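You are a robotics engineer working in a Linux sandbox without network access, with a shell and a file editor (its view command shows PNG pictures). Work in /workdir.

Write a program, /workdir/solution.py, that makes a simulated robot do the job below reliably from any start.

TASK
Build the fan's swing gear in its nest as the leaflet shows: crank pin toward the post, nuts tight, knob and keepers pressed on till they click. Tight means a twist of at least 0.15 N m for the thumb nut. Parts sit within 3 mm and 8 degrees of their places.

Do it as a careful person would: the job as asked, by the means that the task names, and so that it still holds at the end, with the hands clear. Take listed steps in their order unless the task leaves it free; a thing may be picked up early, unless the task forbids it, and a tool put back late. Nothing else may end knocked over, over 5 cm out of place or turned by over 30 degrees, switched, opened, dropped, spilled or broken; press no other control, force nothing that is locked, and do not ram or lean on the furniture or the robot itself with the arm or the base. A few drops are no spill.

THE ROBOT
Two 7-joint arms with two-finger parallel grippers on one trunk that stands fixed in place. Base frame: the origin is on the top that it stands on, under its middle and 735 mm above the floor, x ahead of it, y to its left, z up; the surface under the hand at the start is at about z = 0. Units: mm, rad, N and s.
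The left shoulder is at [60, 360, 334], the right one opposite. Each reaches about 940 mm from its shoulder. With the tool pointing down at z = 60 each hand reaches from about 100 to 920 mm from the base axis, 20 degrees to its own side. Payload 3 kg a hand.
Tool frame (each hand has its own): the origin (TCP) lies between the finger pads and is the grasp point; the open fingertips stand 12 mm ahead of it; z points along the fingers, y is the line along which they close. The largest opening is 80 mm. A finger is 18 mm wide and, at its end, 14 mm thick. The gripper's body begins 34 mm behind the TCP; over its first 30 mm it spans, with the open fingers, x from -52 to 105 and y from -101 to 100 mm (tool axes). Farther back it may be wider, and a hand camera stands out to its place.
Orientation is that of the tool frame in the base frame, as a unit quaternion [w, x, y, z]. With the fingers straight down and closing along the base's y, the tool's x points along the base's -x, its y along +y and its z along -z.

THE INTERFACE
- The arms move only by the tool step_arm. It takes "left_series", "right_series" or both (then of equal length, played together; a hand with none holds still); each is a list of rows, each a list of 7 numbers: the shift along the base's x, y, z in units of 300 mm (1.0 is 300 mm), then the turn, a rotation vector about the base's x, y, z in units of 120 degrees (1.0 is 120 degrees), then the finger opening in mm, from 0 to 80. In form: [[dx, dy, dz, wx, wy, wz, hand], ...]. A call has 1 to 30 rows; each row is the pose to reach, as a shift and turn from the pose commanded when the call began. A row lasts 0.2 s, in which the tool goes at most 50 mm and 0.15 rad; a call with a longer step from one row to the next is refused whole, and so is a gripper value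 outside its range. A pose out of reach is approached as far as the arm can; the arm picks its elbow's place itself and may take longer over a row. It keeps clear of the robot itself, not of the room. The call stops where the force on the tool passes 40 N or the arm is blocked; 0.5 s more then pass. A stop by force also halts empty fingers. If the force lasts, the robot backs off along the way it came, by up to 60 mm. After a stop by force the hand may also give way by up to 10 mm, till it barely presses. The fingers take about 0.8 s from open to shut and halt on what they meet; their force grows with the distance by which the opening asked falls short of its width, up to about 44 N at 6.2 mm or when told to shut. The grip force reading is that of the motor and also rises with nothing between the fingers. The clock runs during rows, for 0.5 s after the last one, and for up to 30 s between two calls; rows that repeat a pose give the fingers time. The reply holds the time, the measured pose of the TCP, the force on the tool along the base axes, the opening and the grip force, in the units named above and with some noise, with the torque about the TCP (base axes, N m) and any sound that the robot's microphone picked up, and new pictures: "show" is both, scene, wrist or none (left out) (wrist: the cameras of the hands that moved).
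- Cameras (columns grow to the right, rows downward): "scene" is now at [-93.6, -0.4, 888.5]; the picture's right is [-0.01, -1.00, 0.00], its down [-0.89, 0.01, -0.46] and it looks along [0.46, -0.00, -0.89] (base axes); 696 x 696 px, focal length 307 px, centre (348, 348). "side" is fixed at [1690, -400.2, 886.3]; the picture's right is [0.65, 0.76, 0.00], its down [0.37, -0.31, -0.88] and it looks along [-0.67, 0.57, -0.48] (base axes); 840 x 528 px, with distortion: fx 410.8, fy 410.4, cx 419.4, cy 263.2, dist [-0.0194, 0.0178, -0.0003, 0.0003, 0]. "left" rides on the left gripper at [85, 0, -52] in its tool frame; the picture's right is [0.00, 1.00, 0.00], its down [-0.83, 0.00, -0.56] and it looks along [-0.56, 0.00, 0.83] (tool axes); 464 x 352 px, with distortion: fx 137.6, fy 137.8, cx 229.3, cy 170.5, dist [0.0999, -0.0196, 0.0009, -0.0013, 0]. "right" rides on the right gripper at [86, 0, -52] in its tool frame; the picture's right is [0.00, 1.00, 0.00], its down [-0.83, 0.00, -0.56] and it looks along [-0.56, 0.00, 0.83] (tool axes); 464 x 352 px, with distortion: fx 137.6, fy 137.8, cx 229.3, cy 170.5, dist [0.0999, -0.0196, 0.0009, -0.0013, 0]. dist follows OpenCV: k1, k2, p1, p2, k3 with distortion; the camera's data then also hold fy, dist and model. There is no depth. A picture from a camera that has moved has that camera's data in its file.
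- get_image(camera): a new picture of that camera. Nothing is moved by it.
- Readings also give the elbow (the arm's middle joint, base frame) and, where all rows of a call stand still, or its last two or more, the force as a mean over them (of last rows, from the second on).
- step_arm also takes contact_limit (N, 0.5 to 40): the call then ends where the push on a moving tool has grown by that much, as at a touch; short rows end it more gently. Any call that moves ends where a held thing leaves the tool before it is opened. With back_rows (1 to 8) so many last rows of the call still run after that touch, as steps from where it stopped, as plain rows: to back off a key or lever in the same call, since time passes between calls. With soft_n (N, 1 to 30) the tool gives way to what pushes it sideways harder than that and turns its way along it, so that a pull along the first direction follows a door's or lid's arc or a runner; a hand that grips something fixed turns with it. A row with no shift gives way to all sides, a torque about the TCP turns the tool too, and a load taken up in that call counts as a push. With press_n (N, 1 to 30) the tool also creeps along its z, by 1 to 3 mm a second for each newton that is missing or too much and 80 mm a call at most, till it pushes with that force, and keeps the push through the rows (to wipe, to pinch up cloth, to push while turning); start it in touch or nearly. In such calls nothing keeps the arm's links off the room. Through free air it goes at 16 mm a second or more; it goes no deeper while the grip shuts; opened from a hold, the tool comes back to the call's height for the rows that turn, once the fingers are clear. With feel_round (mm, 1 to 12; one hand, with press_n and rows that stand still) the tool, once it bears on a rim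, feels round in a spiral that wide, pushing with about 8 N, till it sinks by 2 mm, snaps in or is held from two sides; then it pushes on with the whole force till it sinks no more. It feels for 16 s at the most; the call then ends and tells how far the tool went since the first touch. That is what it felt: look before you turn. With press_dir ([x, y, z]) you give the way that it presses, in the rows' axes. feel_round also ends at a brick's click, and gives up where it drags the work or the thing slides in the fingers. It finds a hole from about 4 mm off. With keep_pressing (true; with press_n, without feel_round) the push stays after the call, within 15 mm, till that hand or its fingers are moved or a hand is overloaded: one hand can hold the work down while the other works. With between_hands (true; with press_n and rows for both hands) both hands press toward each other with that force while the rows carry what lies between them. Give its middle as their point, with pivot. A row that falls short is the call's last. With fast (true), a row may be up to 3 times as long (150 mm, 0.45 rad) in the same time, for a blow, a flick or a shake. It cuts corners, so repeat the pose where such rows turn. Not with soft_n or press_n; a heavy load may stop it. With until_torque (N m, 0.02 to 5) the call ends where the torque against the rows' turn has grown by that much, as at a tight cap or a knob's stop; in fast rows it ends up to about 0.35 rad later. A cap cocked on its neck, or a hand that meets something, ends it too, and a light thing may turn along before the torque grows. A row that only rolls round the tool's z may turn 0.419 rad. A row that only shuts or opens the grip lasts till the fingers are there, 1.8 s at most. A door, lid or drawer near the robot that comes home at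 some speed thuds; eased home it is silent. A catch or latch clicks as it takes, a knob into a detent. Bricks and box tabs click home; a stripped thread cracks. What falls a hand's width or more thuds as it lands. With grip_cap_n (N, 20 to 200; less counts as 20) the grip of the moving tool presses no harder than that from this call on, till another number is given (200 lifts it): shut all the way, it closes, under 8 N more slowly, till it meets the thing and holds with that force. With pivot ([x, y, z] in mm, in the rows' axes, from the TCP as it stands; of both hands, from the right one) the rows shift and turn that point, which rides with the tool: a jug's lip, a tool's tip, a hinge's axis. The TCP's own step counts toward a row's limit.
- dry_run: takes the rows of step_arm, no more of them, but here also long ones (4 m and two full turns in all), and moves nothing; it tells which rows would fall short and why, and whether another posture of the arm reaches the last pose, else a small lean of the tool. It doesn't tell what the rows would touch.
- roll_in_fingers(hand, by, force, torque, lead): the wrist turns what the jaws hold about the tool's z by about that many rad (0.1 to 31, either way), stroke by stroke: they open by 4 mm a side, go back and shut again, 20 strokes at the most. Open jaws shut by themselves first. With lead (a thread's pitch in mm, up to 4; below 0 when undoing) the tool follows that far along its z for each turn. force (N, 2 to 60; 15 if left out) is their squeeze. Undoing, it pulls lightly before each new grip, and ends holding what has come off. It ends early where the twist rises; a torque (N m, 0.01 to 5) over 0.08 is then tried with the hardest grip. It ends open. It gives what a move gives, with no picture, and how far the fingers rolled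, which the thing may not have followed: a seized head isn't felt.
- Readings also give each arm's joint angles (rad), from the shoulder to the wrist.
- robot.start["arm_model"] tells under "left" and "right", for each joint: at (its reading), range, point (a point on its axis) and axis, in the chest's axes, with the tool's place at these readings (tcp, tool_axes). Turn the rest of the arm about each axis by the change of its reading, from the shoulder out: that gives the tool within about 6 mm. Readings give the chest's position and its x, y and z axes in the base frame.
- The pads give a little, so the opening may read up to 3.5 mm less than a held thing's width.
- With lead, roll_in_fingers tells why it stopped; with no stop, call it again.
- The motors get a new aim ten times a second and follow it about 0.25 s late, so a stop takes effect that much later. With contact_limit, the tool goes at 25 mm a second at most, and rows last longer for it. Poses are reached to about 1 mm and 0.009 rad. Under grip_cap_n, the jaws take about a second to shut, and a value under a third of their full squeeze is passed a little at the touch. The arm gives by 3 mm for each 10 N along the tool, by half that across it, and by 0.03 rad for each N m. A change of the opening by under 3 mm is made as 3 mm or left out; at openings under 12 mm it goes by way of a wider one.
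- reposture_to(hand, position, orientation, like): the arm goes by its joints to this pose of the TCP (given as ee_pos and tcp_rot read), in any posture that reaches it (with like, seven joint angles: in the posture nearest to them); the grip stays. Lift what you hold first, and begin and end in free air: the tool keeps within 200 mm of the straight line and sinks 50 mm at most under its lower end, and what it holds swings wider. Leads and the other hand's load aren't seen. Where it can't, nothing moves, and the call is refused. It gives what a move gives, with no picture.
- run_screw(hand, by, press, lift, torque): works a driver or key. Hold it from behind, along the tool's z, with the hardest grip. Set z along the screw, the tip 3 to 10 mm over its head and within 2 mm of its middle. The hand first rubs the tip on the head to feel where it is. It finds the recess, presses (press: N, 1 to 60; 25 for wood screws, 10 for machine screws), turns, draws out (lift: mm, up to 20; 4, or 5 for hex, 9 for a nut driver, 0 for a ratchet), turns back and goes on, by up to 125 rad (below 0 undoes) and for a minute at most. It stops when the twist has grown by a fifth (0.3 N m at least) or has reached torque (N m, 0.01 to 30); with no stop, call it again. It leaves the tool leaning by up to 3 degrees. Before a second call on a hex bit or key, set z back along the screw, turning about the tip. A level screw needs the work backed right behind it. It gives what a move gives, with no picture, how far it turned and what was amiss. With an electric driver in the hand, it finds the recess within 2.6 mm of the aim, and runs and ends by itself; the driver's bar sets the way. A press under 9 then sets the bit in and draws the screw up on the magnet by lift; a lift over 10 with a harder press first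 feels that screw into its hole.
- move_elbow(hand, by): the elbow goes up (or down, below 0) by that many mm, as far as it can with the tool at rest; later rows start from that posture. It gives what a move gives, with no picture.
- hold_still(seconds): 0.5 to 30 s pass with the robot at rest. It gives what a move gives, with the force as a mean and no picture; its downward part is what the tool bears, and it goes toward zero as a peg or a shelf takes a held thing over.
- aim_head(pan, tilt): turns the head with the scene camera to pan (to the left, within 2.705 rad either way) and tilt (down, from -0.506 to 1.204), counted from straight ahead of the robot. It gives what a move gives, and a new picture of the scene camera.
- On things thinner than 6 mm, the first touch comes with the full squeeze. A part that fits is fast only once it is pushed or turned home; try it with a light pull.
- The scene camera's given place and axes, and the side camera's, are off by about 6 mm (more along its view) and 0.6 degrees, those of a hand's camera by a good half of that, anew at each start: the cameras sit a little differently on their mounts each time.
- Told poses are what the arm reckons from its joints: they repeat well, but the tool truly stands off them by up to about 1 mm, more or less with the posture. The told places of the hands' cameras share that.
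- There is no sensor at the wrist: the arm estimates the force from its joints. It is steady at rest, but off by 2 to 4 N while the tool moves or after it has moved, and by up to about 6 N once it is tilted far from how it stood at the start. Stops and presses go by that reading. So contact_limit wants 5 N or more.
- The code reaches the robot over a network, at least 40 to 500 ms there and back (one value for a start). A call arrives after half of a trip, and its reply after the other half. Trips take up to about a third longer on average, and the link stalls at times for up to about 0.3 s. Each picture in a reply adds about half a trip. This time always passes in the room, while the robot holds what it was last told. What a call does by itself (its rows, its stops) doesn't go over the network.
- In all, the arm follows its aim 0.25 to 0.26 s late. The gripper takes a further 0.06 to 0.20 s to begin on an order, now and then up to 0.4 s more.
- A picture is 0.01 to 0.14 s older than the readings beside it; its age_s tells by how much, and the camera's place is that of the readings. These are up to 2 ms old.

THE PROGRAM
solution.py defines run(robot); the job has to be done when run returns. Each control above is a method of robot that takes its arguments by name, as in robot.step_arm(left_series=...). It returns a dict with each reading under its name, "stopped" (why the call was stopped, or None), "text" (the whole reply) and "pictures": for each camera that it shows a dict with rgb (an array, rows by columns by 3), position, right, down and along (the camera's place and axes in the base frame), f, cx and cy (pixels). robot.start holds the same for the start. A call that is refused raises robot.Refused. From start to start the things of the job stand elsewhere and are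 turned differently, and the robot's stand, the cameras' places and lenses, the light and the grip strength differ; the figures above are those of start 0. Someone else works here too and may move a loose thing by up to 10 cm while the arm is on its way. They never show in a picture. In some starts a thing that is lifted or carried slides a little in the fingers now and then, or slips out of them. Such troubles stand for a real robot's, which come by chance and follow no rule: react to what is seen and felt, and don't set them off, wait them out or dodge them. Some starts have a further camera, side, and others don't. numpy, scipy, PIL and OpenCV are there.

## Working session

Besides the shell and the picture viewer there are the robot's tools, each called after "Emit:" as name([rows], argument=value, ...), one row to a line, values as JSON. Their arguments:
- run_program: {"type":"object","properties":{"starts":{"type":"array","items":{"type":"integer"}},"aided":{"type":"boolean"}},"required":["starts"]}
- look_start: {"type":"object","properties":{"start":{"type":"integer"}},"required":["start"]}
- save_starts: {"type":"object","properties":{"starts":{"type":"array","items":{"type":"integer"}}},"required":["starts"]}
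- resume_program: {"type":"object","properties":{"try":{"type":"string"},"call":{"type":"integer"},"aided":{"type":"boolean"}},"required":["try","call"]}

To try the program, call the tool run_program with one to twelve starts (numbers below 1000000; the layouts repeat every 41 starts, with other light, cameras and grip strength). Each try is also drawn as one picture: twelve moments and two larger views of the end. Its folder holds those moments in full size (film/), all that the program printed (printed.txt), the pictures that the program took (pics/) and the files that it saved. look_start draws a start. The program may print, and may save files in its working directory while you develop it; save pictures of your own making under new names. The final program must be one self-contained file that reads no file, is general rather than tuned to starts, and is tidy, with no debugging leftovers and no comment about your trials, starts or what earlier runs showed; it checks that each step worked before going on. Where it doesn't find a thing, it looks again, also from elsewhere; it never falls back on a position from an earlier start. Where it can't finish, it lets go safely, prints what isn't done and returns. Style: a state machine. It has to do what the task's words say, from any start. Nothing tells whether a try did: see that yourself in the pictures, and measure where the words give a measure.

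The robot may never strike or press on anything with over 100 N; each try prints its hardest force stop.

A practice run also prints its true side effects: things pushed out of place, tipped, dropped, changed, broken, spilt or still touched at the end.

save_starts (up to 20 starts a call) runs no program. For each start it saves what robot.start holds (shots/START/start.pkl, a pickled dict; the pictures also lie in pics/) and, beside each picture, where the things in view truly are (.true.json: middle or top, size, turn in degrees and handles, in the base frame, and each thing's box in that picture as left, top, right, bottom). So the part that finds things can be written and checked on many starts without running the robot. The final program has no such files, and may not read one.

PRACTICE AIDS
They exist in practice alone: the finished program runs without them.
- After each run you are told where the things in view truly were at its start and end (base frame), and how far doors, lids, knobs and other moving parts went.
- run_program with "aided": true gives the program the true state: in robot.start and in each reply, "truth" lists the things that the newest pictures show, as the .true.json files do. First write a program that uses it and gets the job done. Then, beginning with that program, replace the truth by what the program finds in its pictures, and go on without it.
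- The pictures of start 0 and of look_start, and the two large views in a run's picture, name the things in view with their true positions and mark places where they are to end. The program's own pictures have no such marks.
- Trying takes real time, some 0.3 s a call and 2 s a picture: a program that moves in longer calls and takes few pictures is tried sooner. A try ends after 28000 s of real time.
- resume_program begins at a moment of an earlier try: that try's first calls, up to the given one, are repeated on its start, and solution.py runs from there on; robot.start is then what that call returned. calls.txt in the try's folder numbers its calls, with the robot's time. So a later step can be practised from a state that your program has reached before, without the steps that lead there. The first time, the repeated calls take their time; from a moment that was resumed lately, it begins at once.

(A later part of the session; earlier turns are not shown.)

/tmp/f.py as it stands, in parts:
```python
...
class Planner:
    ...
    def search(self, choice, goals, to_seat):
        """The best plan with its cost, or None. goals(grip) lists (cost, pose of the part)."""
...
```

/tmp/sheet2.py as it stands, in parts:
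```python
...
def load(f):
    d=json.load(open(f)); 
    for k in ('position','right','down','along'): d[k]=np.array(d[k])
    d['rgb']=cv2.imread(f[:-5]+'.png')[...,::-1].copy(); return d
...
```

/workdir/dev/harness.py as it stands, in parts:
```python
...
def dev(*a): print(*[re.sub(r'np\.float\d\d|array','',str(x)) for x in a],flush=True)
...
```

```bash
cd /workdir && for s in 424 425 426 427; do echo == $s; grep -n -B12 -A14 'TROUBLE' runs/041_start$s/dev.txt | grep -v 'in hand TRUE\|    end\|    tint' | cut -c1-200; done | head -300
```

```text
== 424
255-  near seat [-0.09 -0.24 -0.12] [ 0.16 -0.33 -0.  ] 0.87 TRUE []
257-[395] t=940 cpu=87 pic=92 step 8 thumb nut: next_step
258-[395] t=940 cpu=87 pic=92 step 9 thumb nut: choose
259-  plan 1.66 True risk 0.6 left [ 254.74 -296.85   26.77] yaw -130 lean 0 -> [318.59 100.36  74.77] yaw -0 lean 0
260-[395] t=940 cpu=91 pic=92 step 9 thumb nut: approach
261-  near [-0.23 -0.52 -0.09] [0. 0. 0.] 0.82 [ 254.51 -297.37   18.18] []
262-[401] t=959 cpu=91 pic=93 step 9 thumb nut: grip
263-  width 24.1 [0.7 1.3 0.9] [ 0.19 -0.33 -0.38]
265-[404] t=962 cpu=91 pic=94 step 9 thumb nut: carry
266-   SOUND 406 ['stopped (left hand): the held thing left the tool; the commanded pose is now the measured one']
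267:  TROUBLE 9 the left arm was stopped: stopped (left hand): the held thing left the tool; the commanded pose is now the measured one
268-[406] t=965 cpu=91 pic=94 step 9 thumb nut: recover
269-[408] t=968 cpu=91 pic=94 step 9 thumb nut: survey
270-  sighting thumb nut [ 278.72 -248.71   16.77] 0.67
271-  inspect thumb nut [ 278.72 -248.71   16.77] 0.6
272-  inspect thumb nut [ 277.25 -248.71   16.77] 0.58
273-  fit thumb nut [ 277.87 -246.44   18.81] [0. 0. 1.] 3 [1.63 0.88 0.75] []
274-[419] t=984 cpu=93 pic=97 step 9 thumb nut: choose
275-  plan 1.09 True risk 0.3 left [ 277.87 -246.44   26.77] yaw -37 lean 0 -> [318.59 100.36  74.77] yaw -0 lean 0
276-[419] t=984 cpu=95 pic=97 step 9 thumb nut: approach
277-  near [ 0.47 -0.37 -0.08] [0. 0. 0.] 0.83 [ 278.34 -246.81   18.19] []
278-[425] t=1000 cpu=95 pic=98 step 9 thumb nut: grip
279-  width 23.4 [-0.8  1.7  0.9] [-0.34 -0.29 -0.09]
281-[428] t=1003 cpu=95 pic=99 step 9 thumb nut: carry
== 425
102-  near seat [ 0.67 -0.64 -0.13] [-0.08  0.03 -0.  ] 0.83 TRUE []
104-[190] t=364 cpu=56 pic=49 step 1 idler axle: next_step
105-[190] t=364 cpu=56 pic=49 step 2 clutch spindle: choose
106-  plan 0.35 True risk 0.3 right [269.52 149.94  59.73] yaw 40 lean 0 -> [359.7  -67.98  62.73] yaw 50 lean 0
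107-[190] t=364 cpu=57 pic=49 step 2 clutch spindle: approach
108-  near [0.3  0.54 0.06] [0. 0. 0.] 0.81 [269.82 150.48  43.28] []
109-[195] t=375 cpu=57 pic=50 step 2 clutch spindle: grip
110-  width 7.8 [ 0.4 -1.   0.3] [-0.12  0.12  0.02]
112-[198] t=378 cpu=57 pic=51 step 2 clutch spindle: carry
113-   SOUND 199 ['stopped in row 4 (right hand): the held thing left the tool; the commanded pose is now the measured one']
114:  TROUBLE 2 the right arm did not get through: stopped in row 4 (right hand): the held thing left the tool; the commanded pose is now the measured one
115-[199] t=380 cpu=57 pic=51 step 2 clutch spindle: recover
116-[201] t=382 cpu=57 pic=51 step 2 clutch spindle: survey
117-  sighting clutch spindle [272.23 150.39  16.73] 0.58
118-  inspect clutch spindle [272.23 150.39  16.73] 0.43
119-  inspect clutch spindle [270.18 150.39  23.73] 0.41
120-  fit clutch spindle [269.89 148.53  44.48] [0. 0. 1.] 0 [0.81 0.41 0.57] []
121-[211] t=394 cpu=59 pic=54 step 2 clutch spindle: choose
122-  plan 0.43 True risk 0.3 right [269.89 148.53  59.73] yaw 10 lean 0 -> [359.7  -67.98  62.73] yaw 50 lean 0
123-[211] t=394 cpu=60 pic=54 step 2 clutch spindle: approach
124-  near [0.26 0.08 0.06] [0. 0. 0.] 0.51 [270.16 148.6   43.29] []
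125-[216] t=406 cpu=60 pic=55 step 2 clutch spindle: grip
126-  width 7.8 [-1.4  1.6  0.3] [-0.26  0.9   0.01]
128-[219] t=410 cpu=60 pic=56 step 2 clutch spindle: carry
== 426
104-  near seat [-0.55 -0.73 -0.34] [-0.14  0.36 -0.  ] 0.97 TRUE []
106-[205] t=371 cpu=50 pic=50 step 1 idler axle: next_step
107-[205] t=371 cpu=50 pic=50 step 2 clutch spindle: choose
108-  plan 0.83 True risk 0.7 right [270.21 300.36  60.16] yaw 30 lean 0 -> [360.23  82.37  63.16] yaw 50 lean 0
109-[205] t=371 cpu=54 pic=50 step 2 clutch spindle: approach
110-  near [0.53 0.35 0.19] [0. 0. 0.] 0.85 [270.74 300.72  43.85] []
111-[210] t=385 cpu=54 pic=51 step 2 clutch spindle: grip
112-  width 8.2 [0.6 0.4 2.1] [-0.44  0.28  0.55]
114-[213] t=388 cpu=54 pic=52 step 2 clutch spindle: carry
115-   SOUND 214 ['stopped in row 4 (right hand): the held thing left the tool; the commanded pose is now the measured one']
116:  TROUBLE 2 the right arm did not get through: stopped in row 4 (right hand): the held thing left the tool; the commanded pose is now the measured one
117-[214] t=390 cpu=54 pic=52 step 2 clutch spindle: recover
118-[216] t=392 cpu=54 pic=52 step 2 clutch spindle: survey
119-  sighting clutch spindle [272.31 300.98  17.16] 0.54
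120-  inspect clutch spindle [272.31 300.98  17.16] 0.45
121-  inspect clutch spindle [270.25 300.98  24.16] 0.42
122-  fit clutch spindle [270.21 300.24  43.84] [0. 0. 1.] 60 [1.15 0.45 0.78] []
123-[226] t=404 cpu=56 pic=55 step 2 clutch spindle: choose
124-  plan 0.92 True risk 0.6 right [270.21 300.24  60.16] yaw 120 lean 0 -> [360.23  82.37  63.16] yaw 50 lean 0
125-[226] t=404 cpu=59 pic=55 step 2 clutch spindle: approach
126-  near [-0.17  0.22 -0.07] [0. 0. 0.] 0.74 [270.03 300.46  43.59] []
127-[231] t=416 cpu=59 pic=56 step 2 clutch spindle: grip
128-  width 8.2 [ 0.5 -0.4  1. ] [-0.53 -0.36 -0.29]
130-[234] t=419 cpu=59 pic=57 step 2 clutch spindle: carry
--
176-[287] t=507 cpu=64 pic=71 step 4 crank gear: insert
177-  short by 8.41 [ 0.84 -0.5 ] [ 1.4 -0.7  1.2]
178-  felt, short by -0.69 [-0.36 -0.6 ] [ 0.6 -0.7  1.6] ["left joints allow a turn about the tool's z of: [3.142, -4.189]", 'the left tool went since the first touch: [-1.2, -0.3, -9.2]', 'stopped i
179-[290] t=514 cpu=64 pic=71 step 4 crank gear: release
180-[291] t=516 cpu=64 pic=71 step 4 crank gear: verify
181-  near seat [0.24 0.1  0.11] [-0.38 -0.11 -1.77] 0.74 TRUE []
183-[299] t=527 cpu=65 pic=73 step 4 crank gear: next_step
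184-[299] t=527 cpu=65 pic=73 step 5 worm gear: choose
185-  plan 5.09 True risk 3.3 left [490.88  97.43  32.16] yaw -20 lean 0 -> [360.23  82.37  50.16] yaw -90 lean 0
186-[299] t=527 cpu=67 pic=73 step 5 worm gear: approach
187-  near [1.11 0.2  0.09] [0. 0. 0.] 0.04 [491.99  97.63  20.05] []
188:  TROUBLE 5 the worm gear is not where it was
189-[303] t=538 cpu=67 pic=74 step 5 worm gear: recover
190-[305] t=540 cpu=67 pic=74 step 5 worm gear: survey
191-  sighting worm gear [468.68 153.8   17.16] 0.61
192-  inspect worm gear [468.68 153.8   17.16] 0.52
193-  inspect worm gear [468.68 153.8   17.16] 0.52
194-  fit worm gear [468.42 153.34  20.54] [0. 0. 1.] 0 [1.57 0.87 0.58] []
195-[316] t=559 cpu=69 pic=77 step 5 worm gear: choose
196-  plan 2.29 True risk 0.5 left [468.42 153.34  34.66] yaw -30 lean 0 -> [360.23  82.37  52.66] yaw -90 lean 0
197-[316] t=559 cpu=72 pic=77 step 5 worm gear: approach
198-  near [ 0.81 -0.41  0.01] [0. 0. 0.] 0.77 [469.23 152.92  19.97] []
199-[321] t=571 cpu=72 pic=78 step 5 worm gear: grip
200-  width 13.6 [ 0.2 -1.2  2.1] [ 0.07 -0.72 -0.17]
202-[324] t=573 cpu=72 pic=79 step 5 worm gear: carry
--
307-  twist 0.12 0.22 23.8 27.0 [ 0.08  0.14 15.07] -1.463
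308-    drop 0.16
309-  twist 0.12 0.09 24.1 27.6 [ 0.18  0.14 15.07] -1.571
310-    drop 0.15
311-  twist 0.12 -0.16 24.1 26.9 [ 0.28  0.24 14.97] -1.686
312-    drop 0.0
313-  twist 0.12 -0.27 23.8 27.5 [ 0.08  0.14 14.87] -1.791
314-    drop -0.07
315-  twist 0.12 0.08 23.5 26.8 [-0.02  0.14 14.87] -1.892
316-    drop 0.11
317-  twist 0.12 0.07 23.5 27.7 [ 0.28  0.14 14.87] -1.995
318-    drop 0.14
319:  TROUBLE 8 the nut does not get tight
320-[484] t=989 cpu=91 pic=100 step 8 thumb nut: recover
321-[486] t=991 cpu=91 pic=100 step 8 thumb nut: verify
322-  near seat [ 0.23 -0.01  0.47] [-0.45 -0.03  0.  ] 0.85 TRUE []
324-[494] t=1005 cpu=92 pic=102 step 8 thumb nut: screw
325-  rolled 3.892 True [ 0.58 -0.26 16.07]
326-[500] t=1054 cpu=92 pic=102 step 8 thumb nut: tighten
327-  twist 2.0 -0.25 23.5 26.3 [ 0.08  0.14 15.07] -1.431
328-    drop -0.1
329-  twist 0.12 -0.02 23.5 27.0 [ 0.38 -0.06 14.77] -1.532
330-    drop 0.06
331-  twist 0.12 0.08 23.8 26.3 [ 0.08 -0.16 14.87] -1.637
332-    drop 0.23
333-[513] t=1078 cpu=92 pic=102 step 8 thumb nut: verify
== 427
119-  near seat [-0.29 -0.76 -0.39] [-0.7  -0.67 -0.  ] 0.34 TRUE []
121-[218] t=423 cpu=51 pic=54 step 2 clutch spindle: next_step
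122-[218] t=423 cpu=51 pic=54 step 3 idler gear: choose
123-  plan 2.29 True risk 0.5 left [406.67 354.64  35.83] yaw -40 lean 0 -> [359.63 -43.89  47.83] yaw -40 lean 0
124-[218] t=423 cpu=53 pic=54 step 3 idler gear: approach
125-  near [ 0.49 -1.29  0.05] [0. 0. 0.] 0.92 [407.15 353.34  23.03] []
126-[224] t=440 cpu=53 pic=55 step 3 idler gear: grip
127-  width 13.5 [ 0.9  0.9 -2.4] [-0.25 -0.54 -0.48]
129-[227] t=443 cpu=53 pic=56 step 3 idler gear: carry
130-   SOUND 229 ['heard: thud', 'stopped (left hand): the held thing left the tool; the commanded pose is now the measured one']
131:  TROUBLE 3 the left arm was stopped: stopped (left hand): the held thing left the tool; the commanded pose is now the measured one
132-[229] t=448 cpu=53 pic=56 step 3 idler gear: recover
133-[231] t=451 cpu=53 pic=56 step 3 idler gear: survey
134-  sighting idler gear [411.13  57.88  16.83] 0.64
135-  inspect idler gear [411.13  57.88  16.83] 0.59
136-  inspect idler gear [411.13  57.88  16.83] 0.59
137-  fit idler gear [410.89  56.8   22.84] [0. 0. 1.] 30 [1.82 0.92 0.67] []
138-[242] t=467 cpu=55 pic=59 step 3 idler gear: choose
139-  plan 2.08 True risk 0.3 left [410.89  56.8   35.83] yaw -70 lean 0 -> [359.63 -43.89  47.83] yaw -40 lean 0
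140-[242] t=467 cpu=57 pic=59 step 3 idler gear: approach
141-  near [ 0.45 -0.31  0.06] [0. 0. 0.] 0.79 [411.34  56.49  23.04] []
142-[248] t=481 cpu=57 pic=60 step 3 idler gear: grip
143-  width 13.5 [-0.3 -2.  -0.1] [-0.34 -0.19 -0.19]
145-[251] t=484 cpu=57 pic=61 step 3 idler gear: carry
--
188-  case [-0.35  0.26  0.12] 0.72 error [ -0.24  -0.02 -56.28] [ 0.03 -0.02  0.1 ]
189-[305] t=585 cpu=66 pic=74 step 5 worm gear: insert
190-  short by 0.21 [0.59 0.37] [ 0.  -0.1  0.6]
191-[306] t=592 cpu=66 pic=74 step 5 worm gear: release
192-[307] t=593 cpu=66 pic=74 step 5 worm gear: verify
193-  near seat [ 0.4  -0.1   0.01] [-0.23 -0.21  0.  ] 0.22 TRUE []
195-[316] t=606 cpu=67 pic=76 step 5 worm gear: next_step
196-[316] t=606 cpu=67 pic=76 step 6 clutch spring: choose
197-  plan 2.58 True risk 0.3 left [ 230.05 -275.55   28.81] yaw -126 lean -7 -> [359.59 -17.12  59.78] yaw -80 lean -7
198-[316] t=606 cpu=77 pic=76 step 6 clutch spring: approach
199-  near [-0.4   0.48 -0.02] [0. 0. 0.] 0.33 [ 229.19 -275.71   19.69] []
200:  TROUBLE 6 the clutch spring is not where it was
201-[322] t=632 cpu=77 pic=77 step 6 clutch spring: recover
202-[324] t=635 cpu=77 pic=77 step 6 clutch spring: survey
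203-  sighting clutch spring [ 226.17 -279.04   16.83] 0.44
204-  inspect clutch spring [ 232.47 -277.78   16.83] 0.27
205-  inspect clutch spring [ 232.47 -276.52   16.83] 0.28
206-  fit clutch spring [ 228.95 -276.29   19.22] [0. 0. 1.] 0 [1.2  0.52 0.47] []
207-[335] t=654 cpu=79 pic=80 step 6 clutch spring: choose
208-  plan 2.62 True risk 0.3 left [ 229.69 -276.02   28.32] yaw -160 lean -7 -> [359.59 -17.12  59.78] yaw -80 lean -7
209-[335] t=654 cpu=90 pic=80 step 6 clutch spring: approach
210-  near [ 0.03 -0.09 -0.03] [0. 0. 0.] 0.44 [ 228.98 -276.38   19.19] []
211-[341] t=675 cpu=90 pic=81 step 6 clutch spring: grip
212-  width 11.1 [ 1.5 -0.4 -0.7] [-0.32  0.41  0.41]
214-[344] t=678 cpu=90 pic=82 step 6 clutch spring: carry
--
227-  near seat [-0.08  0.51  1.09] [-0.56  0.08  0.  ] 0.54 TRUE []
229-[364] t=729 cpu=92 pic=87 step 6 clutch spring: next_step
230-[364] t=729 cpu=92 pic=87 step 7 lid: choose
231-  plan 0.86 True risk 0.4 right [ 458.06 -376.37   30.83] yaw 49 lean 0 -> [359.69 -26.89  56.83] yaw 90 lean 0
232-[364] t=729 cpu=92 pic=87 step 7 lid: approach
233-  near [-0.    0.24  0.16] [0.  0.  0.2] 0.71 [ 446.17 -389.65   22.99] []
234-[370] t=742 cpu=92 pic=88 step 7 lid: grip
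235-  width 57.8 [-0.8 -0.6  1.5] [-0.4   0.18  0.51]
237-[373] t=746 cpu=92 pic=89 step 7 lid: carry
238-   SOUND 374 ['stopped in row 4 (right hand): the held thing left the tool; the commanded pose is now the measured one']
239:  TROUBLE 7 the right arm did not get through: stopped in row 4 (right hand): the held thing left the tool; the commanded pose is now the measured one
240-[374] t=748 cpu=92 pic=89 step 7 lid: recover
241-[376] t=751 cpu=92 pic=89 step 7 lid: survey
242-  sighting lid [ 453.96 -377.02   16.83] 0.59
243-  inspect lid [ 453.96 -377.02   16.83] 0.53
244-  inspect lid [ 444.4  -377.02   16.83] 0.49
245-  fit lid [ 445.21 -386.99   22.51] [0. 0. 1.] -130 [1.46 0.69 0.75] []
246-[382] t=759 cpu=99 pic=92 step 7 lid: choose
247-  plan 2.6 True risk 1.0 right [ 456.84 -373.25   30.83] yaw -130 lean 0 -> [359.69 -26.89  56.83] yaw -90 lean 0
248-[382] t=759 cpu=100 pic=92 step 7 lid: approach
249-  near [-0.21 -0.35 -0.01] [0.   0.   0.12] 0.7 [ 444.99 -387.33   22.82] []
250-[388] t=782 cpu=100 pic=93 step 7 lid: grip
251-  width 57.8 [0.8 1.  0.2] [-0.39  0.17  0.48]
253-[391] t=786 cpu=100 pic=94 step 7 lid: carry
--
288-  twist 2.0 0.35 23.2 42.4 [ 0.07 -0.54 15.68] -1.307
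289-    drop 0.25
290-[438] t=1032 cpu=107 pic=103 step 8 thumb nut: verify
291-  near seat [ 0.35 -0.35  0.23] [-1.26 -0.68  0.  ] 0.75 TRUE []
293-[447] t=1048 cpu=108 pic=105 step 8 thumb nut: next_step
294-[447] t=1048 cpu=108 pic=105 step 9 thumb nut: choose
295-  plan 20.38 False risk 9.3 left [ 191.72 -393.21   26.46] yaw -177 lean -29 -> [ 445.94 -345.74   36.65] yaw -60 lean -38
296-[447] t=1048 cpu=118 pic=105 step 9 thumb nut: approach
297-  near [-0.78 -0.92  0.  ] [ 0.   -0.   -0.02] 0.64 [ 188.36 -394.27    9.35] []
298-[452] t=1068 cpu=118 pic=106 step 9 thumb nut: grip
299-  width 19.7 [ 4.7 -0.9  2.2] [0.36 0.33 0.94]
300:  TROUBLE 9 the fingers do not hold the thumb nut
301-[454] t=1071 cpu=118 pic=106 step 9 thumb nut: recover
302-[456] t=1074 cpu=118 pic=106 step 9 thumb nut: survey
303-  sighting thumb nut [ 190.81 -391.78   16.83] 0.65
304-  inspect thumb nut [ 186.4  -393.25    4.83] 0.63
305-  inspect thumb nut [ 183.45 -394.72    4.83] 0.62
306-  fit thumb nut [ 185.87 -392.94    7.24] [0. 0. 1.] 120 [1.37 0.72 0.81] []
307-[468] t=1099 cpu=125 pic=109 step 9 thumb nut: choose
308-  plan 17.58 False risk 11.2 left [ 191.12 -392.94   18.83] yaw 180 lean -30 -> [ 443.97 -347.59   29.93] yaw -30 lean -30
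309-[468] t=1099 cpu=131 pic=109 step 9 thumb nut: approach
310-  near [-0.25 -0.34  0.25] [0. 0. 0.] 0.86 [ 185.62 -393.27    7.49] []
311-[473] t=1115 cpu=131 pic=110 step 9 thumb nut: grip
312-  width 23.5 [ 3.7 -0.9  2.8] [-0.27  0.58  0.11]
314-[476] t=1119 cpu=131 pic=111 step 9 thumb nut: carry
```

```bash
cd /workdir && sed -n 262,365p runs/041_start426/dev.txt | cut -c1-160; python3 - <<'E'
import pickle
T=pickle.load(open('/workdir/runs/041_start426/trace.pkl','rb'))
for t in T:
    if t[1]=='roll_in_fingers': print(t[0],t[2],[l for l in t[3]['text'].split('\n') if not l.startswith(('time_s','left_','right_','chest','head'))], t[3]['left_moment'],t[3]['right_moment'])
E
```

```text
[397] t=714 cpu=90 pic=97 step 8 thumb nut: carry
[400] t=719 cpu=90 pic=97 step 8 thumb nut: align
  in hand TRUE []
  case [-0.31 -0.41 -0.23] 0.7 error [ -0.56  -0.62 -21.86] [ 0.   -0.05  0.58]
  in hand TRUE []
  case [ 0.26 -0.49 -0.19] 0.65 error [  0.37  -0.46 -16.58] [-0.01  0.02 -0.68]
  in hand TRUE []
  case [-0.42 -0.54 -0.03] 0.72 error [ -0.14  -0.14 -17.23] [ 0.05 -0.07  0.19]
[405] t=721 cpu=91 pic=100 step 8 thumb nut: insert
  short by 5.72 [ 0.62 -0.16] [-1.2 -1.2  2.4]
[406] t=723 cpu=91 pic=100 step 8 thumb nut: screw
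  rolled 20.42 False [-0.12 -0.46 17.67]
  rolled 15.708 False [-0.22  0.54 15.27]
  rolled 2.426 True [-0.82  0.44 14.57]
[412] t=878 cpu=91 pic=100 step 8 thumb nut: tighten
  twist 2.0 0.03 24.1 27.2 [ 0.48 -0.46 15.07] -1.388
    drop 0.13
  twist 0.12 -0.03 24.1 27.2 [ 0.28 -0.36 15.07] -1.491
    drop 0.06
  twist 0.12 -0.09 23.8 26.9 [ 0.08  0.14 15.17] -1.599
    drop -0.02
  twist 0.12 -0.15 23.5 26.9 [-0.12  0.14 15.17] -1.714
    drop -0.05
  twist 0.12 0.06 23.5 26.6 [ 0.38 -0.16 15.07] -1.815
    drop 0.1
  twist 0.12 0.01 23.8 26.9 [ 0.48 -0.26 15.07] -1.918
    drop 0.06
  twist 0.12 0.02 24.1 27.1 [ 0.18 -0.26 14.97] -2.021
    drop 0.12
  twist 2.0 0.04 23.5 27.2 [-0.02 -0.56 15.17] -1.37
    drop 0.16
  twist 0.12 0.04 24.1 27.0 [ 0.18 -0.26 15.17] -1.471
    drop 0.14
  twist 0.12 0.05 24.1 27.2 [ 0.28 -0.26 15.07] -1.578
    drop 0.12
  twist 0.12 -0.05 24.1 26.7 [ 0.38 -0.26 15.07] -1.682
    drop -0.01
  twist 0.12 -0.2 23.5 27.3 [ 0.08 -0.26 14.97] -1.785
    drop -0.11
  twist 0.12 0.05 23.5 26.7 [ 0.48 -0.26 14.97] -1.892
    drop 0.09
  twist 0.12 -0.04 23.8 27.6 [ 0.78 -0.16 15.07] -1.991
    drop -0.01
  twist 2.0 0.02 23.5 26.7 [-0.02  0.04 15.07] -1.36
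    drop 0.11
  twist 0.12 0.22 23.8 27.0 [ 0.08  0.14 15.07] -1.463
    drop 0.16
  twist 0.12 0.09 24.1 27.6 [ 0.18  0.14 15.07] -1.571
    drop 0.15
  twist 0.12 -0.16 24.1 26.9 [ 0.28  0.24 14.97] -1.686
    drop 0.0
  twist 0.12 -0.27 23.8 27.5 [ 0.08  0.14 14.87] -1.791
    drop -0.07
  twist 0.12 0.08 23.5 26.8 [-0.02  0.14 14.87] -1.892
    drop 0.11
  twist 0.12 0.07 23.5 27.7 [ 0.28  0.14 14.87] -1.995
    drop 0.14
  TROUBLE 8 the nut does not get tight
[484] t=989 cpu=91 pic=100 step 8 thumb nut: recover
[486] t=991 cpu=91 pic=100 step 8 thumb nut: verify
  near seat [ 0.23 -0.01  0.47] [-0.45 -0.03  0.  ] 0.85 TRUE []
    tint 0.9 True
[494] t=1005 cpu=92 pic=102 step 8 thumb nut: screw
  rolled 3.892 True [ 0.58 -0.26 16.07]
[500] t=1054 cpu=92 pic=102 step 8 thumb nut: tighten
  twist 2.0 -0.25 23.5 26.3 [ 0.08  0.14 15.07] -1.431
    drop -0.1
  twist 0.12 -0.02 23.5 27.0 [ 0.38 -0.06 14.77] -1.532
    drop 0.06
  twist 0.12 0.08 23.8 26.3 [ 0.08 -0.16 14.87] -1.637
    drop 0.23
[513] t=1078 cpu=92 pic=102 step 8 thumb nut: verify
  near seat [0.2  0.12 0.67] [-0.55 -0.21  0.  ] 0.86 TRUE []
    tint 0.89 True
[521] t=1092 cpu=93 pic=104 step 8 thumb nut: next_step
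[521] t=1092 cpu=93 pic=104 step 9 thumb nut: choose
  plan 3.22 True risk 2.1 right [ 243.41 -363.6    27.16] yaw -170 lean 0 -> [319.23  50.37  75.16] yaw 0 lean 0
[521] t=1092 cpu=98 pic=104 step 9 thumb nut: approach
  near [-0.82 -0.35  0.05] [0. 0. 0.] 0.84 [ 242.59 -363.94   18.71] []
[528] t=1114 cpu=99 pic=105 step 9 thumb nut: grip
  width 23.5 [-0.1 -0.8  1.8] [ 0.31 -0.56 -0.01]
  in hand TRUE []
[531] t=1117 cpu=99 pic=106 step 9 thumb nut: carry
[538] t=1128 cpu=99 pic=106 step 9 thumb nut: align
  in hand TRUE []
  case [-0.36  0.69 -0.09] 0.75 error [ -1.05   1.03 -20.83] [-0.06 -0.15 -0.44]
  in hand TRUE []
  case [-0.4   0.39  0.15] 0.74 error [  0.24  -0.27 -16.96] [ 0.06 -0.14  0.05]
[541] t=1129 cpu=99 pic=108 step 9 thumb nut: insert
  short by 5.52 [-0.1   0.03] [0.1 1.3 2. ]
[542] t=1132 cpu=99 pic=108 step 9 thumb nut: screw
  rolled 17.104 False [-0.11 -0.6  17.92]
  rolled 15.708 False [-0.71 -1.3  14.72]
  rolled 3.979 True [-0.31 -0.3  14.72]
[548] t=1295 cpu=99 pic=108 step 9 thumb nut: tighten
  twist 2.0 -0.09 24.1 27.2 [-0.01 -0.1  14.92] -0.262
    drop -0.11
  twist 0.12 -0.17 24.1 27.1 [-0.11  0.1  14.72] -0.145
    drop -0.07
  twist 0.12 -0.27 23.5 27.2 [-0.21 -0.1  15.82] -0.035
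    drop -0.05
  twist 0.12 0.17 23.5 26.7 [-0.21 -0.1  15.72] 0.066
    drop 0.41
[563] t=1320 cpu=99 pic=108 step 9 thumb nut: verify
407 {'hand': 'left', 'by': 31.0, 'force': 20, 'torque': 0.2, 'lead': 1.0} ['fingers rolled: 20.42', 'strokes: 7'] [0.28, 0.07, -0.05] [-0.17, 0.16, -0.3]
409 {'hand': 'left', 'by': 19.593271108436493, 'force': 20, 'torque': 0.2, 'lead': 1.0} ['fingers rolled: 15.708', 'strokes: 6'] [0.17, -0.04, 0.0] [-0.22, 0.28, -0.24]
411 {'hand': 'left', 'by': 3.885271108436492, 'force': 20, 'torque': 0.2, 'lead': 1.0} ['fingers rolled: 2.426', 'strokes: 3', 'stopped: the twist at the wrist rose to the torque asked for'] [0.2, 0.2, -0.03] [-0.13, 0.25, -0.23]
499 {'hand': 'left', 'by': 4.943617061576998, 'force': 20, 'torque': 0.2, 'lead': 1.0} ['fingers rolled: 3.892', 'strokes: 7', 'stopped: the twist at the wrist rose to the torque asked for'] [0.11, 0.01, -0.03] [-0.16, 0.22, -0.13]
543 {'hand': 'right', 'by': 31.0, 'force': 20, 'torque': 0.2, 'lead': 1.0} ['fingers rolled: 17.104', 'strokes: 6'] [0.19, 0.05, -0.14] [-0.14, 0.31, -0.23]
545 {'hand': 'right', 'by': 22.909271108436496, 'force': 20, 'torque': 0.2, 'lead': 1.0} ['fingers rolled: 15.708', 'strokes: 6'] [0.23, 0.03, -0.17] [-0.18, 0.14, -0.12]
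547 {'hand': 'right', 'by': 7.201271108436495, 'force': 20, 'torque': 0.2, 'lead': 1.0} ['fingers rolled: 3.979', 'strokes: 4', 'stopped: the twist at the wrist rose to the torque asked for'] [0.22, 0.06, -0.2] [-0.23, 0.24, -0.14]
```

```bash
cd /workdir && python3 - <<'E'
import glob,re,pickle
import numpy as np
rows=[]
for f in sorted(glob.glob('runs/0[34]*/dev.txt')):
    L=open(f).read().split('\n'); cur=None
    for i,l in enumerate(L):
        if l.startswith('['):
            if cur and cur[2]: rows.append(cur)
            cur=[f.split('/')[1],0,[]] if l.endswith('tighten') else None
        elif l.startswith('  twist') and cur is not None and L[i+1].startswith('    drop'):
            cur[1]=float(l.split()[4]); cur[2].append(float(L[i+1].split()[1]))
for r in sorted(rows,key=lambda r:r[1]): print(*r)
E
ls runs | head -80 | tr '\n' ' '
```

```text
032_start95 21.8 [0.06, 0.03, -0.07, 0.24]
032_start95 22.0 [0.16, 0.04, 0.09, 0.01, -0.06, 0.18]
040_start413 22.9 [0.1, -0.04, -0.03, 0.25]
040_start413 23.2 [-0.01, 0.13, 0.09, 0.14, 0.05, -0.04, 0.16, -0.05, 0.24]
041_start424 25.9 [-0.05, 0.29]
041_start424 26.2 [0.07, -0.05, 0.24]
041_start426 26.3 [-0.1, 0.06, 0.23]
041_start426 26.7 [-0.11, -0.07, -0.05, 0.41]
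036_start22 27.6 [0.1, 0.01, -0.13, 0.19]
041_start425 27.6 [0.11, 0.12, 0.17, -0.01, 0.0, 0.16, 0.15, 0.2]
036_start22 27.7 [0.07, 0.06, 0.02, 0.22]
041_start426 27.7 [0.13, 0.06, -0.02, -0.05, 0.1, 0.06, 0.12, 0.16, 0.14, 0.12, -0.01, -0.11, 0.09, -0.01, 0.11, 0.16, 0.15, 0.0, -0.07, 0.11, 0.14]
041_start425 27.9 [0.2]
040_start415 31.5 [-0.07, 0.19]
040_start415 31.7 [0.09, 0.2]
040_start412 32.0 [0.18]
040_start412 32.4 [0.02, 0.12, 0.07, 0.14, -0.04, 0.0, 0.18]
036_start27 32.5 [0.17, 0.08, 0.0, 0.25]
032_start85 32.8 [0.11, 0.11, 0.02, 0.04, 0.19]
041_start420 32.8 [0.21]
032_start85 32.9 [0.03, 0.14, 0.17, 0.16, 0.11, -0.02, 0.03, 0.11, 0.03, 0.21]
041_start420 33.1 [0.16, 0.07, 0.08, 0.03, 0.02, 0.13, 0.19]
036_start27 33.3 [0.17, 0.11, -0.04, -0.11, 0.3]
041_start421 33.6 [0.09, 0.12, -0.02, 0.29]
032_start91 33.8 [0.01, 0.14, 0.17, 0.16, 0.14, 0.03, -0.04, 0.08, -0.12, 0.14, 0.15, 0.26]
036_start29 33.8 [0.14, 0.13, 0.06, 0.01, 0.17, 0.31]
036_start29 33.9 [-0.05, 0.28]
036_start28 34.0 [0.1, 0.05, -0.01, -0.1, 0.16, 0.14, 0.12, 0.14, 0.24]
041_start421 34.0 [0.19]
032_start91 34.2 [0.09, 0.19]
036_start28 34.2 [0.06, 0.06, 0.35]
040_start414 34.4 [-0.15, 0.21]
036_start21 34.7 [-0.12, 0.26]
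036_start21 35.0 [0.17, 0.12, 0.04, -0.02, 0.19]
040_start414 35.5 [-0.08, 0.18]
032_start82 35.9 [0.11, -0.01, -0.02, 0.33]
040_start416 35.9 [0.16, 0.16, 0.23]
032_start82 36.1 [-0.14, 0.11, 0.22]
040_start416 36.2 [0.25]
041_start422 36.6 [0.21]
041_start422 37.1 [0.03, 0.22]
032_start94 37.3 [0.03, 0.22]
041_start419 37.3 [0.02, 0.11, -0.06, 0.13, 0.24]
032_start94 37.4 [-0.07, 0.2]
032_start83 37.6 [-0.17, 0.37]
041_start419 37.7 [-0.03, 0.23]
032_start83 38.0 [-0.09, 0.19]
032_start99 39.3 [-0.02, 0.09, 0.25]
032_start99 39.4 [-0.04, 0.21]
040_start410 40.0 [0.23]
036_start23 40.2 [-0.12, 0.39]
036_start23 40.3 [0.01, 0.18]
040_start410 40.5 [-0.03, 0.27]
041_start427 41.5 [0.36]
041_start427 42.4 [0.25]
041_start437 42.6 [-0.16, -0.03, 0.23]
041_start437 42.6 [-0.13, 0.3]
036_start20 43.8 [0.14, 0.02, -0.06, 0.01, 0.25]
036_start25 43.8 [0.17, 0.22]
036_start20 43.9 [0.02, 0.16, 0.17, 0.17, -0.04, -0.12, 0.21]
040_start418 44.2 [-0.16, 0.24]
040_start418 44.4 [-0.18, 0.25]
036_start25 44.6 [0.16, 0.23]
040_start411 44.6 [-0.1, 0.4]
036_start26 45.0 [0.26]
040_start411 45.0 [-0.09, -0.01, 0.0, 0.21]
036_start26 45.3 [0.11, 0.32]
032_start86 45.7 [0.17, 0.2]
040_start417 45.8 [0.2]
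032_start86 46.1 [0.07, -0.03, 0.14, 0.38]
040_start417 46.4 [0.15, 0.17, 0.02, -0.09, -0.22, 0.09, 0.23]
040_start448 47.2 [-0.06, -0.04, 0.29]
040_start448 47.3 [0.18]
036_start24 50.9 [0.14, 0.11, 0.35]
036_start24 51.1 [0.06, 0.19]
002_start0 003_start0 004_start0 005_start1 006_start1 007_start1 008_start1 009_start2 010_start2 011_start2 012_start2 013_start2 014_start2 015_start2 016_start1 016_start15 016_start3 016_start9 017_start0 017_start1 017_start10 017_start4 017_start5 017_start6 017_start7 017_start8 018_start1 019_start1 020_start0 020_start1 020_start12 020_start13 020_start15 020_start3 020_start4 020_start5 020_start6 020_start9 021_start0 021_start1 021_start10 021_start11 021_start2 021_start3 021_start4 021_start5 021_start7 021_start8 022_start0 023_start0 024_start12 024_start15 024_start6 024_start9 025_start17 026_start12 026_start13 026_start14 026_start16 026_start17 026_start18 026_start19 026_start2 026_start4 026_start6 027_start0 027_start1 027_start2 027_start3 027_start5 027_start7 028_start10 028_start11 028_start15 028_start8 029_start10 029_start13 029_start17 029_start41 029_start42 
```

```bash
cd /workdir && python3 - <<'E'
import glob,re,pickle,os
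import numpy as np
n=0;runs=0
for f in sorted(glob.glob('runs/*/trace.pkl')):
    run=f.split('/')[1]; d=f[:-9]+'dev.txt'
    if not os.path.exists(d): continue
    txt=open(d).read(); m=re.search(r'calibrated \S+ \[(.*?)\]',txt)
    if not m: continue
    runs+=1
    B=np.array(m[1].split(),float); L=txt.split('\n')
    for t in pickle.load(open(f,'rb')):
        if isinstance(t[3],dict) and 'held thing' in str(t[3].get('stopped')):
            hand='left' if 'left hand' in t[3]['stopped'] else 'right'; p=np.array(t[3][hand+'_ee_pos'])-B
            heads=[(i,l) for i,l in enumerate(L) if l.startswith('[') and int(l[1:l.index(']')])<t[0]]
            i,h=heads[-1]; n+=1
            nxt=next((l.strip()[:95] for l in L[i:] if l.startswith('  fit') or 'near seat' in l),'')
            if abs(p[0])<75 and -130<p[1]<100: print(run,h[h.index('step'):],np.round(p),'|',nxt)
print(n,runs)
E
grep -n 'step 2' -A12 runs/027_start5/dev.txt | cut -c1-200 | sed -n 10,70p
```

```text
027_start5 step 2 clutch spindle: insert [-4. 45. 48.] | near seat [-1.89  0.4   4.94] [0.97 0.34 0.  ] 0.22 TRUE [(([-12.75, -27.  , -16.68]), (167.0, 
032_start95 step 8 thumb nut: carry [ 17. -41. 103.] | fit thumb nut [432.19 -18.17  19.07] [ 0. -0. -1.] -180 [1.64 0.87 0.59] [(([432., -18.,  19.])
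040_start416 step 9 thumb nut: carry [-72. -63. 104.] | fit thumb nut [233.9   27.62  19.48] [0. 0. 1.] -121 [1.64 0.76 0.87] []
041_start423 step 7 lid: carry [ 26.  -7. 109.] | near seat [ 0.7  -2.72 -1.42] [-0.99 -0.14  0.46] 0.23 TRUE []
041_start427 step 3 idler gear: carry [ 45.  89. 127.] | fit idler gear [410.89  56.8   22.84] [0. 0. 1.] 30 [1.82 0.92 0.67] []
25 82
145-   SOUND 280 ['heard: thud']
146-  TROUBLE 2 dropped on purpose
147:[281] t=540 cpu=90 pic=65 step 2 clutch spindle: recover
148:[283] t=542 cpu=90 pic=65 step 2 clutch spindle: survey
149-  sighting clutch spindle [295.52 200.21  17.18] 0.56
150-  inspect clutch spindle [293.47 198.16  17.18] 0.51
151-  inspect clutch spindle [293.47 198.16  24.18] 0.49
152-  fit clutch spindle [278.22 186.08  18.32] [-0.76 -0.64 -0.1 ] 4 [1.24 0.69 0.47] [(([279., 186.,  18.]), -48.0, 95)]
153:[294] t=557 cpu=93 pic=68 step 2 clutch spindle: choose
154-  plan 3.49 False right [270.43 179.56  25.76] yaw 40 lean 2 -> [380.44 189.98  28.31] yaw -0 lean 7
155:[294] t=557 cpu=111 pic=68 step 2 clutch spindle: approach
156-  near [ 1.53 -1.83 -0.07] [-0.   -0.   -1.54] 0.51 [279.22 184.9   18.2 ] [(([279., 186.,  18.]), -48.0, 95)]
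157:[300] t=588 cpu=111 pic=69 step 2 clutch spindle: grip
158-  touched [ 0.34  0.01 -0.89] [0.6 0.4 2.6]
159-  backed [ 0.34  0.01 -0.89] [0.4 0.7 2.2]
160-  width 6.7 [0.3 0.4 2.2] [ 0.44  0.01 -0.89]
161-  in hand TRUE [(([-0.7 , -0.19, -0.18]), (-47.0, 94))]
162:[304] t=596 cpu=111 pic=70 step 2 clutch spindle: carry
163:[307] t=602 cpu=111 pic=70 step 2 clutch spindle: set_down
164-  inspect clutch spindle [408.   202.36  17.18] 0.45
165-  inspect clutch spindle [405.95 200.31  24.18] 0.45
166-  fit clutch spindle [388.38 198.59  17.98] [-0.99 -0.09 -0.14] -175 [1.36 0.68 0.62] [(([389., 198.,  18.]), -87.0, 95)]
167:[318] t=619 cpu=113 pic=72 step 2 clutch spindle: choose
168-  plan 8.23 True right [374.92 198.35  31.86] yaw 4 lean -30 -> [361.36  96.38  58.26] yaw 90 lean 67
169:[318] t=619 cpu=119 pic=72 step 2 clutch spindle: approach
170-  near [-2.01  0.69 -0.45] [0.   0.   1.46] 0.53 [386.45 198.49  18.68] [(([389., 198.,  18.]), -87.0, 95)]
171:[324] t=639 cpu=119 pic=73 step 2 clutch spindle: grip
172-  touched [-0.2   0.4  -0.61] [0.  0.  2.2]
173-  backed [-0.2   0.4  -0.61] [0.7 0.3 0.6]
174-  width 6.0 [0.7 0.1 1.4] [-0.1   0.3  -0.61]
175-  in hand TRUE [(([-2.21, -1.05,  2.26]), (-88.0, 95))]
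176:[328] t=647 cpu=119 pic=74 step 2 clutch spindle: carry
177:[332] t=657 cpu=119 pic=74 step 2 clutch spindle: align
178-  in hand TRUE [(([-0.52, -2.64,  2.9 ]), (36.0, 3))]
179-  case [-0.58  1.6  -1.09] 0.61 error [ -0.08   1.04 -17.03] [-0.2  -0.25  0.05]
180-  in hand TRUE [(([-0.39, -2.03,  2.76]), (36.0, 3))]
181-  case [-0.54  1.47 -1.25] 0.65 error [  0.18   0.2  -14.02] [0.14 0.06 0.07]
182:[335] t=658 cpu=120 pic=76 step 2 clutch spindle: insert
183-  short by 12.22 [ 0.42 -0.11] [ 2.1 -0.7  1.4]
184-  felt, short by 9.32 [-1.48 -0.01] [ 3.3 -0.8  8.1] ["right joints allow a turn about the tool's z of: [2.793, -3.491]", 'the right tool went since the first touch: [-1.9, -0.3, -2.9]']
185-  TROUBLE 2 the clutch spindle does not go in
186:[337] t=676 cpu=120 pic=76 step 2 clutch spindle: recover
187:[338] t=678 cpu=120 pic=76 step 2 clutch spindle: carry
188:[340] t=682 cpu=120 pic=76 step 2 clutch spindle: align
189-  in hand TRUE [(([ 2.48, -2.62,  1.35]), (39.0, 3))]
190-  case [-0.39  1.2  -1.32] 0.63 error [  0.06   0.85 -16.9 ] [-0.31 -0.15  0.1 ]
191-  in hand TRUE [(([ 1.75, -2.33,  1.24]), (39.0, 4))]
192-  case [-0.39  1.25 -1.25] 0.64 error [ -0.41  -0.49 -13.48] [0.01 0.15 0.12]
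193-  in hand TRUE [(([ 1.88, -2.04,  1.78]), (39.0, 4))]
194-  case [-0.34  1.44 -1.27] 0.63 error [  0.35   0.14 -13.56] [0.03 0.15 0.13]
195:[345] t=684 cpu=120 pic=79 step 2 clutch spindle: insert
196-  short by 9.53 [-0.31 -0.46] [3.4 0.2 0.1]
197-   SOUND 347 ['stopped in row 3 (right hand): the held thing left the tool; the commanded pose is now the measured one']
198-  felt, short by 2.83 [-5.71 -2.36] [ 2.8 -0.6  0.3] ["right joints allow a turn about the tool's z of: [2.793, -3.491]", 'the right tool went since the first touch: [-6.1, -2.2, -6.6]', 'stopped 
199-  TROUBLE 2 the fingers do not hold the clutch spindle
200:[347] t=704 cpu=120 pic=79 step 2 clutch spindle: recover
201:[350] t=707 cpu=120 pic=79 step 2 clutch spindle: survey
202-  sighting clutch spindle [156.72 140.91  17.18] 0.13
203-  inspect clutch spindle [ 90.99 161.44   5.18] 0.02
204-  sighting clutch spindle [289.5  557.71  17.18] 0.32
205-  inspect clutch spindle [229.94 559.76   5.18] 0.0
```

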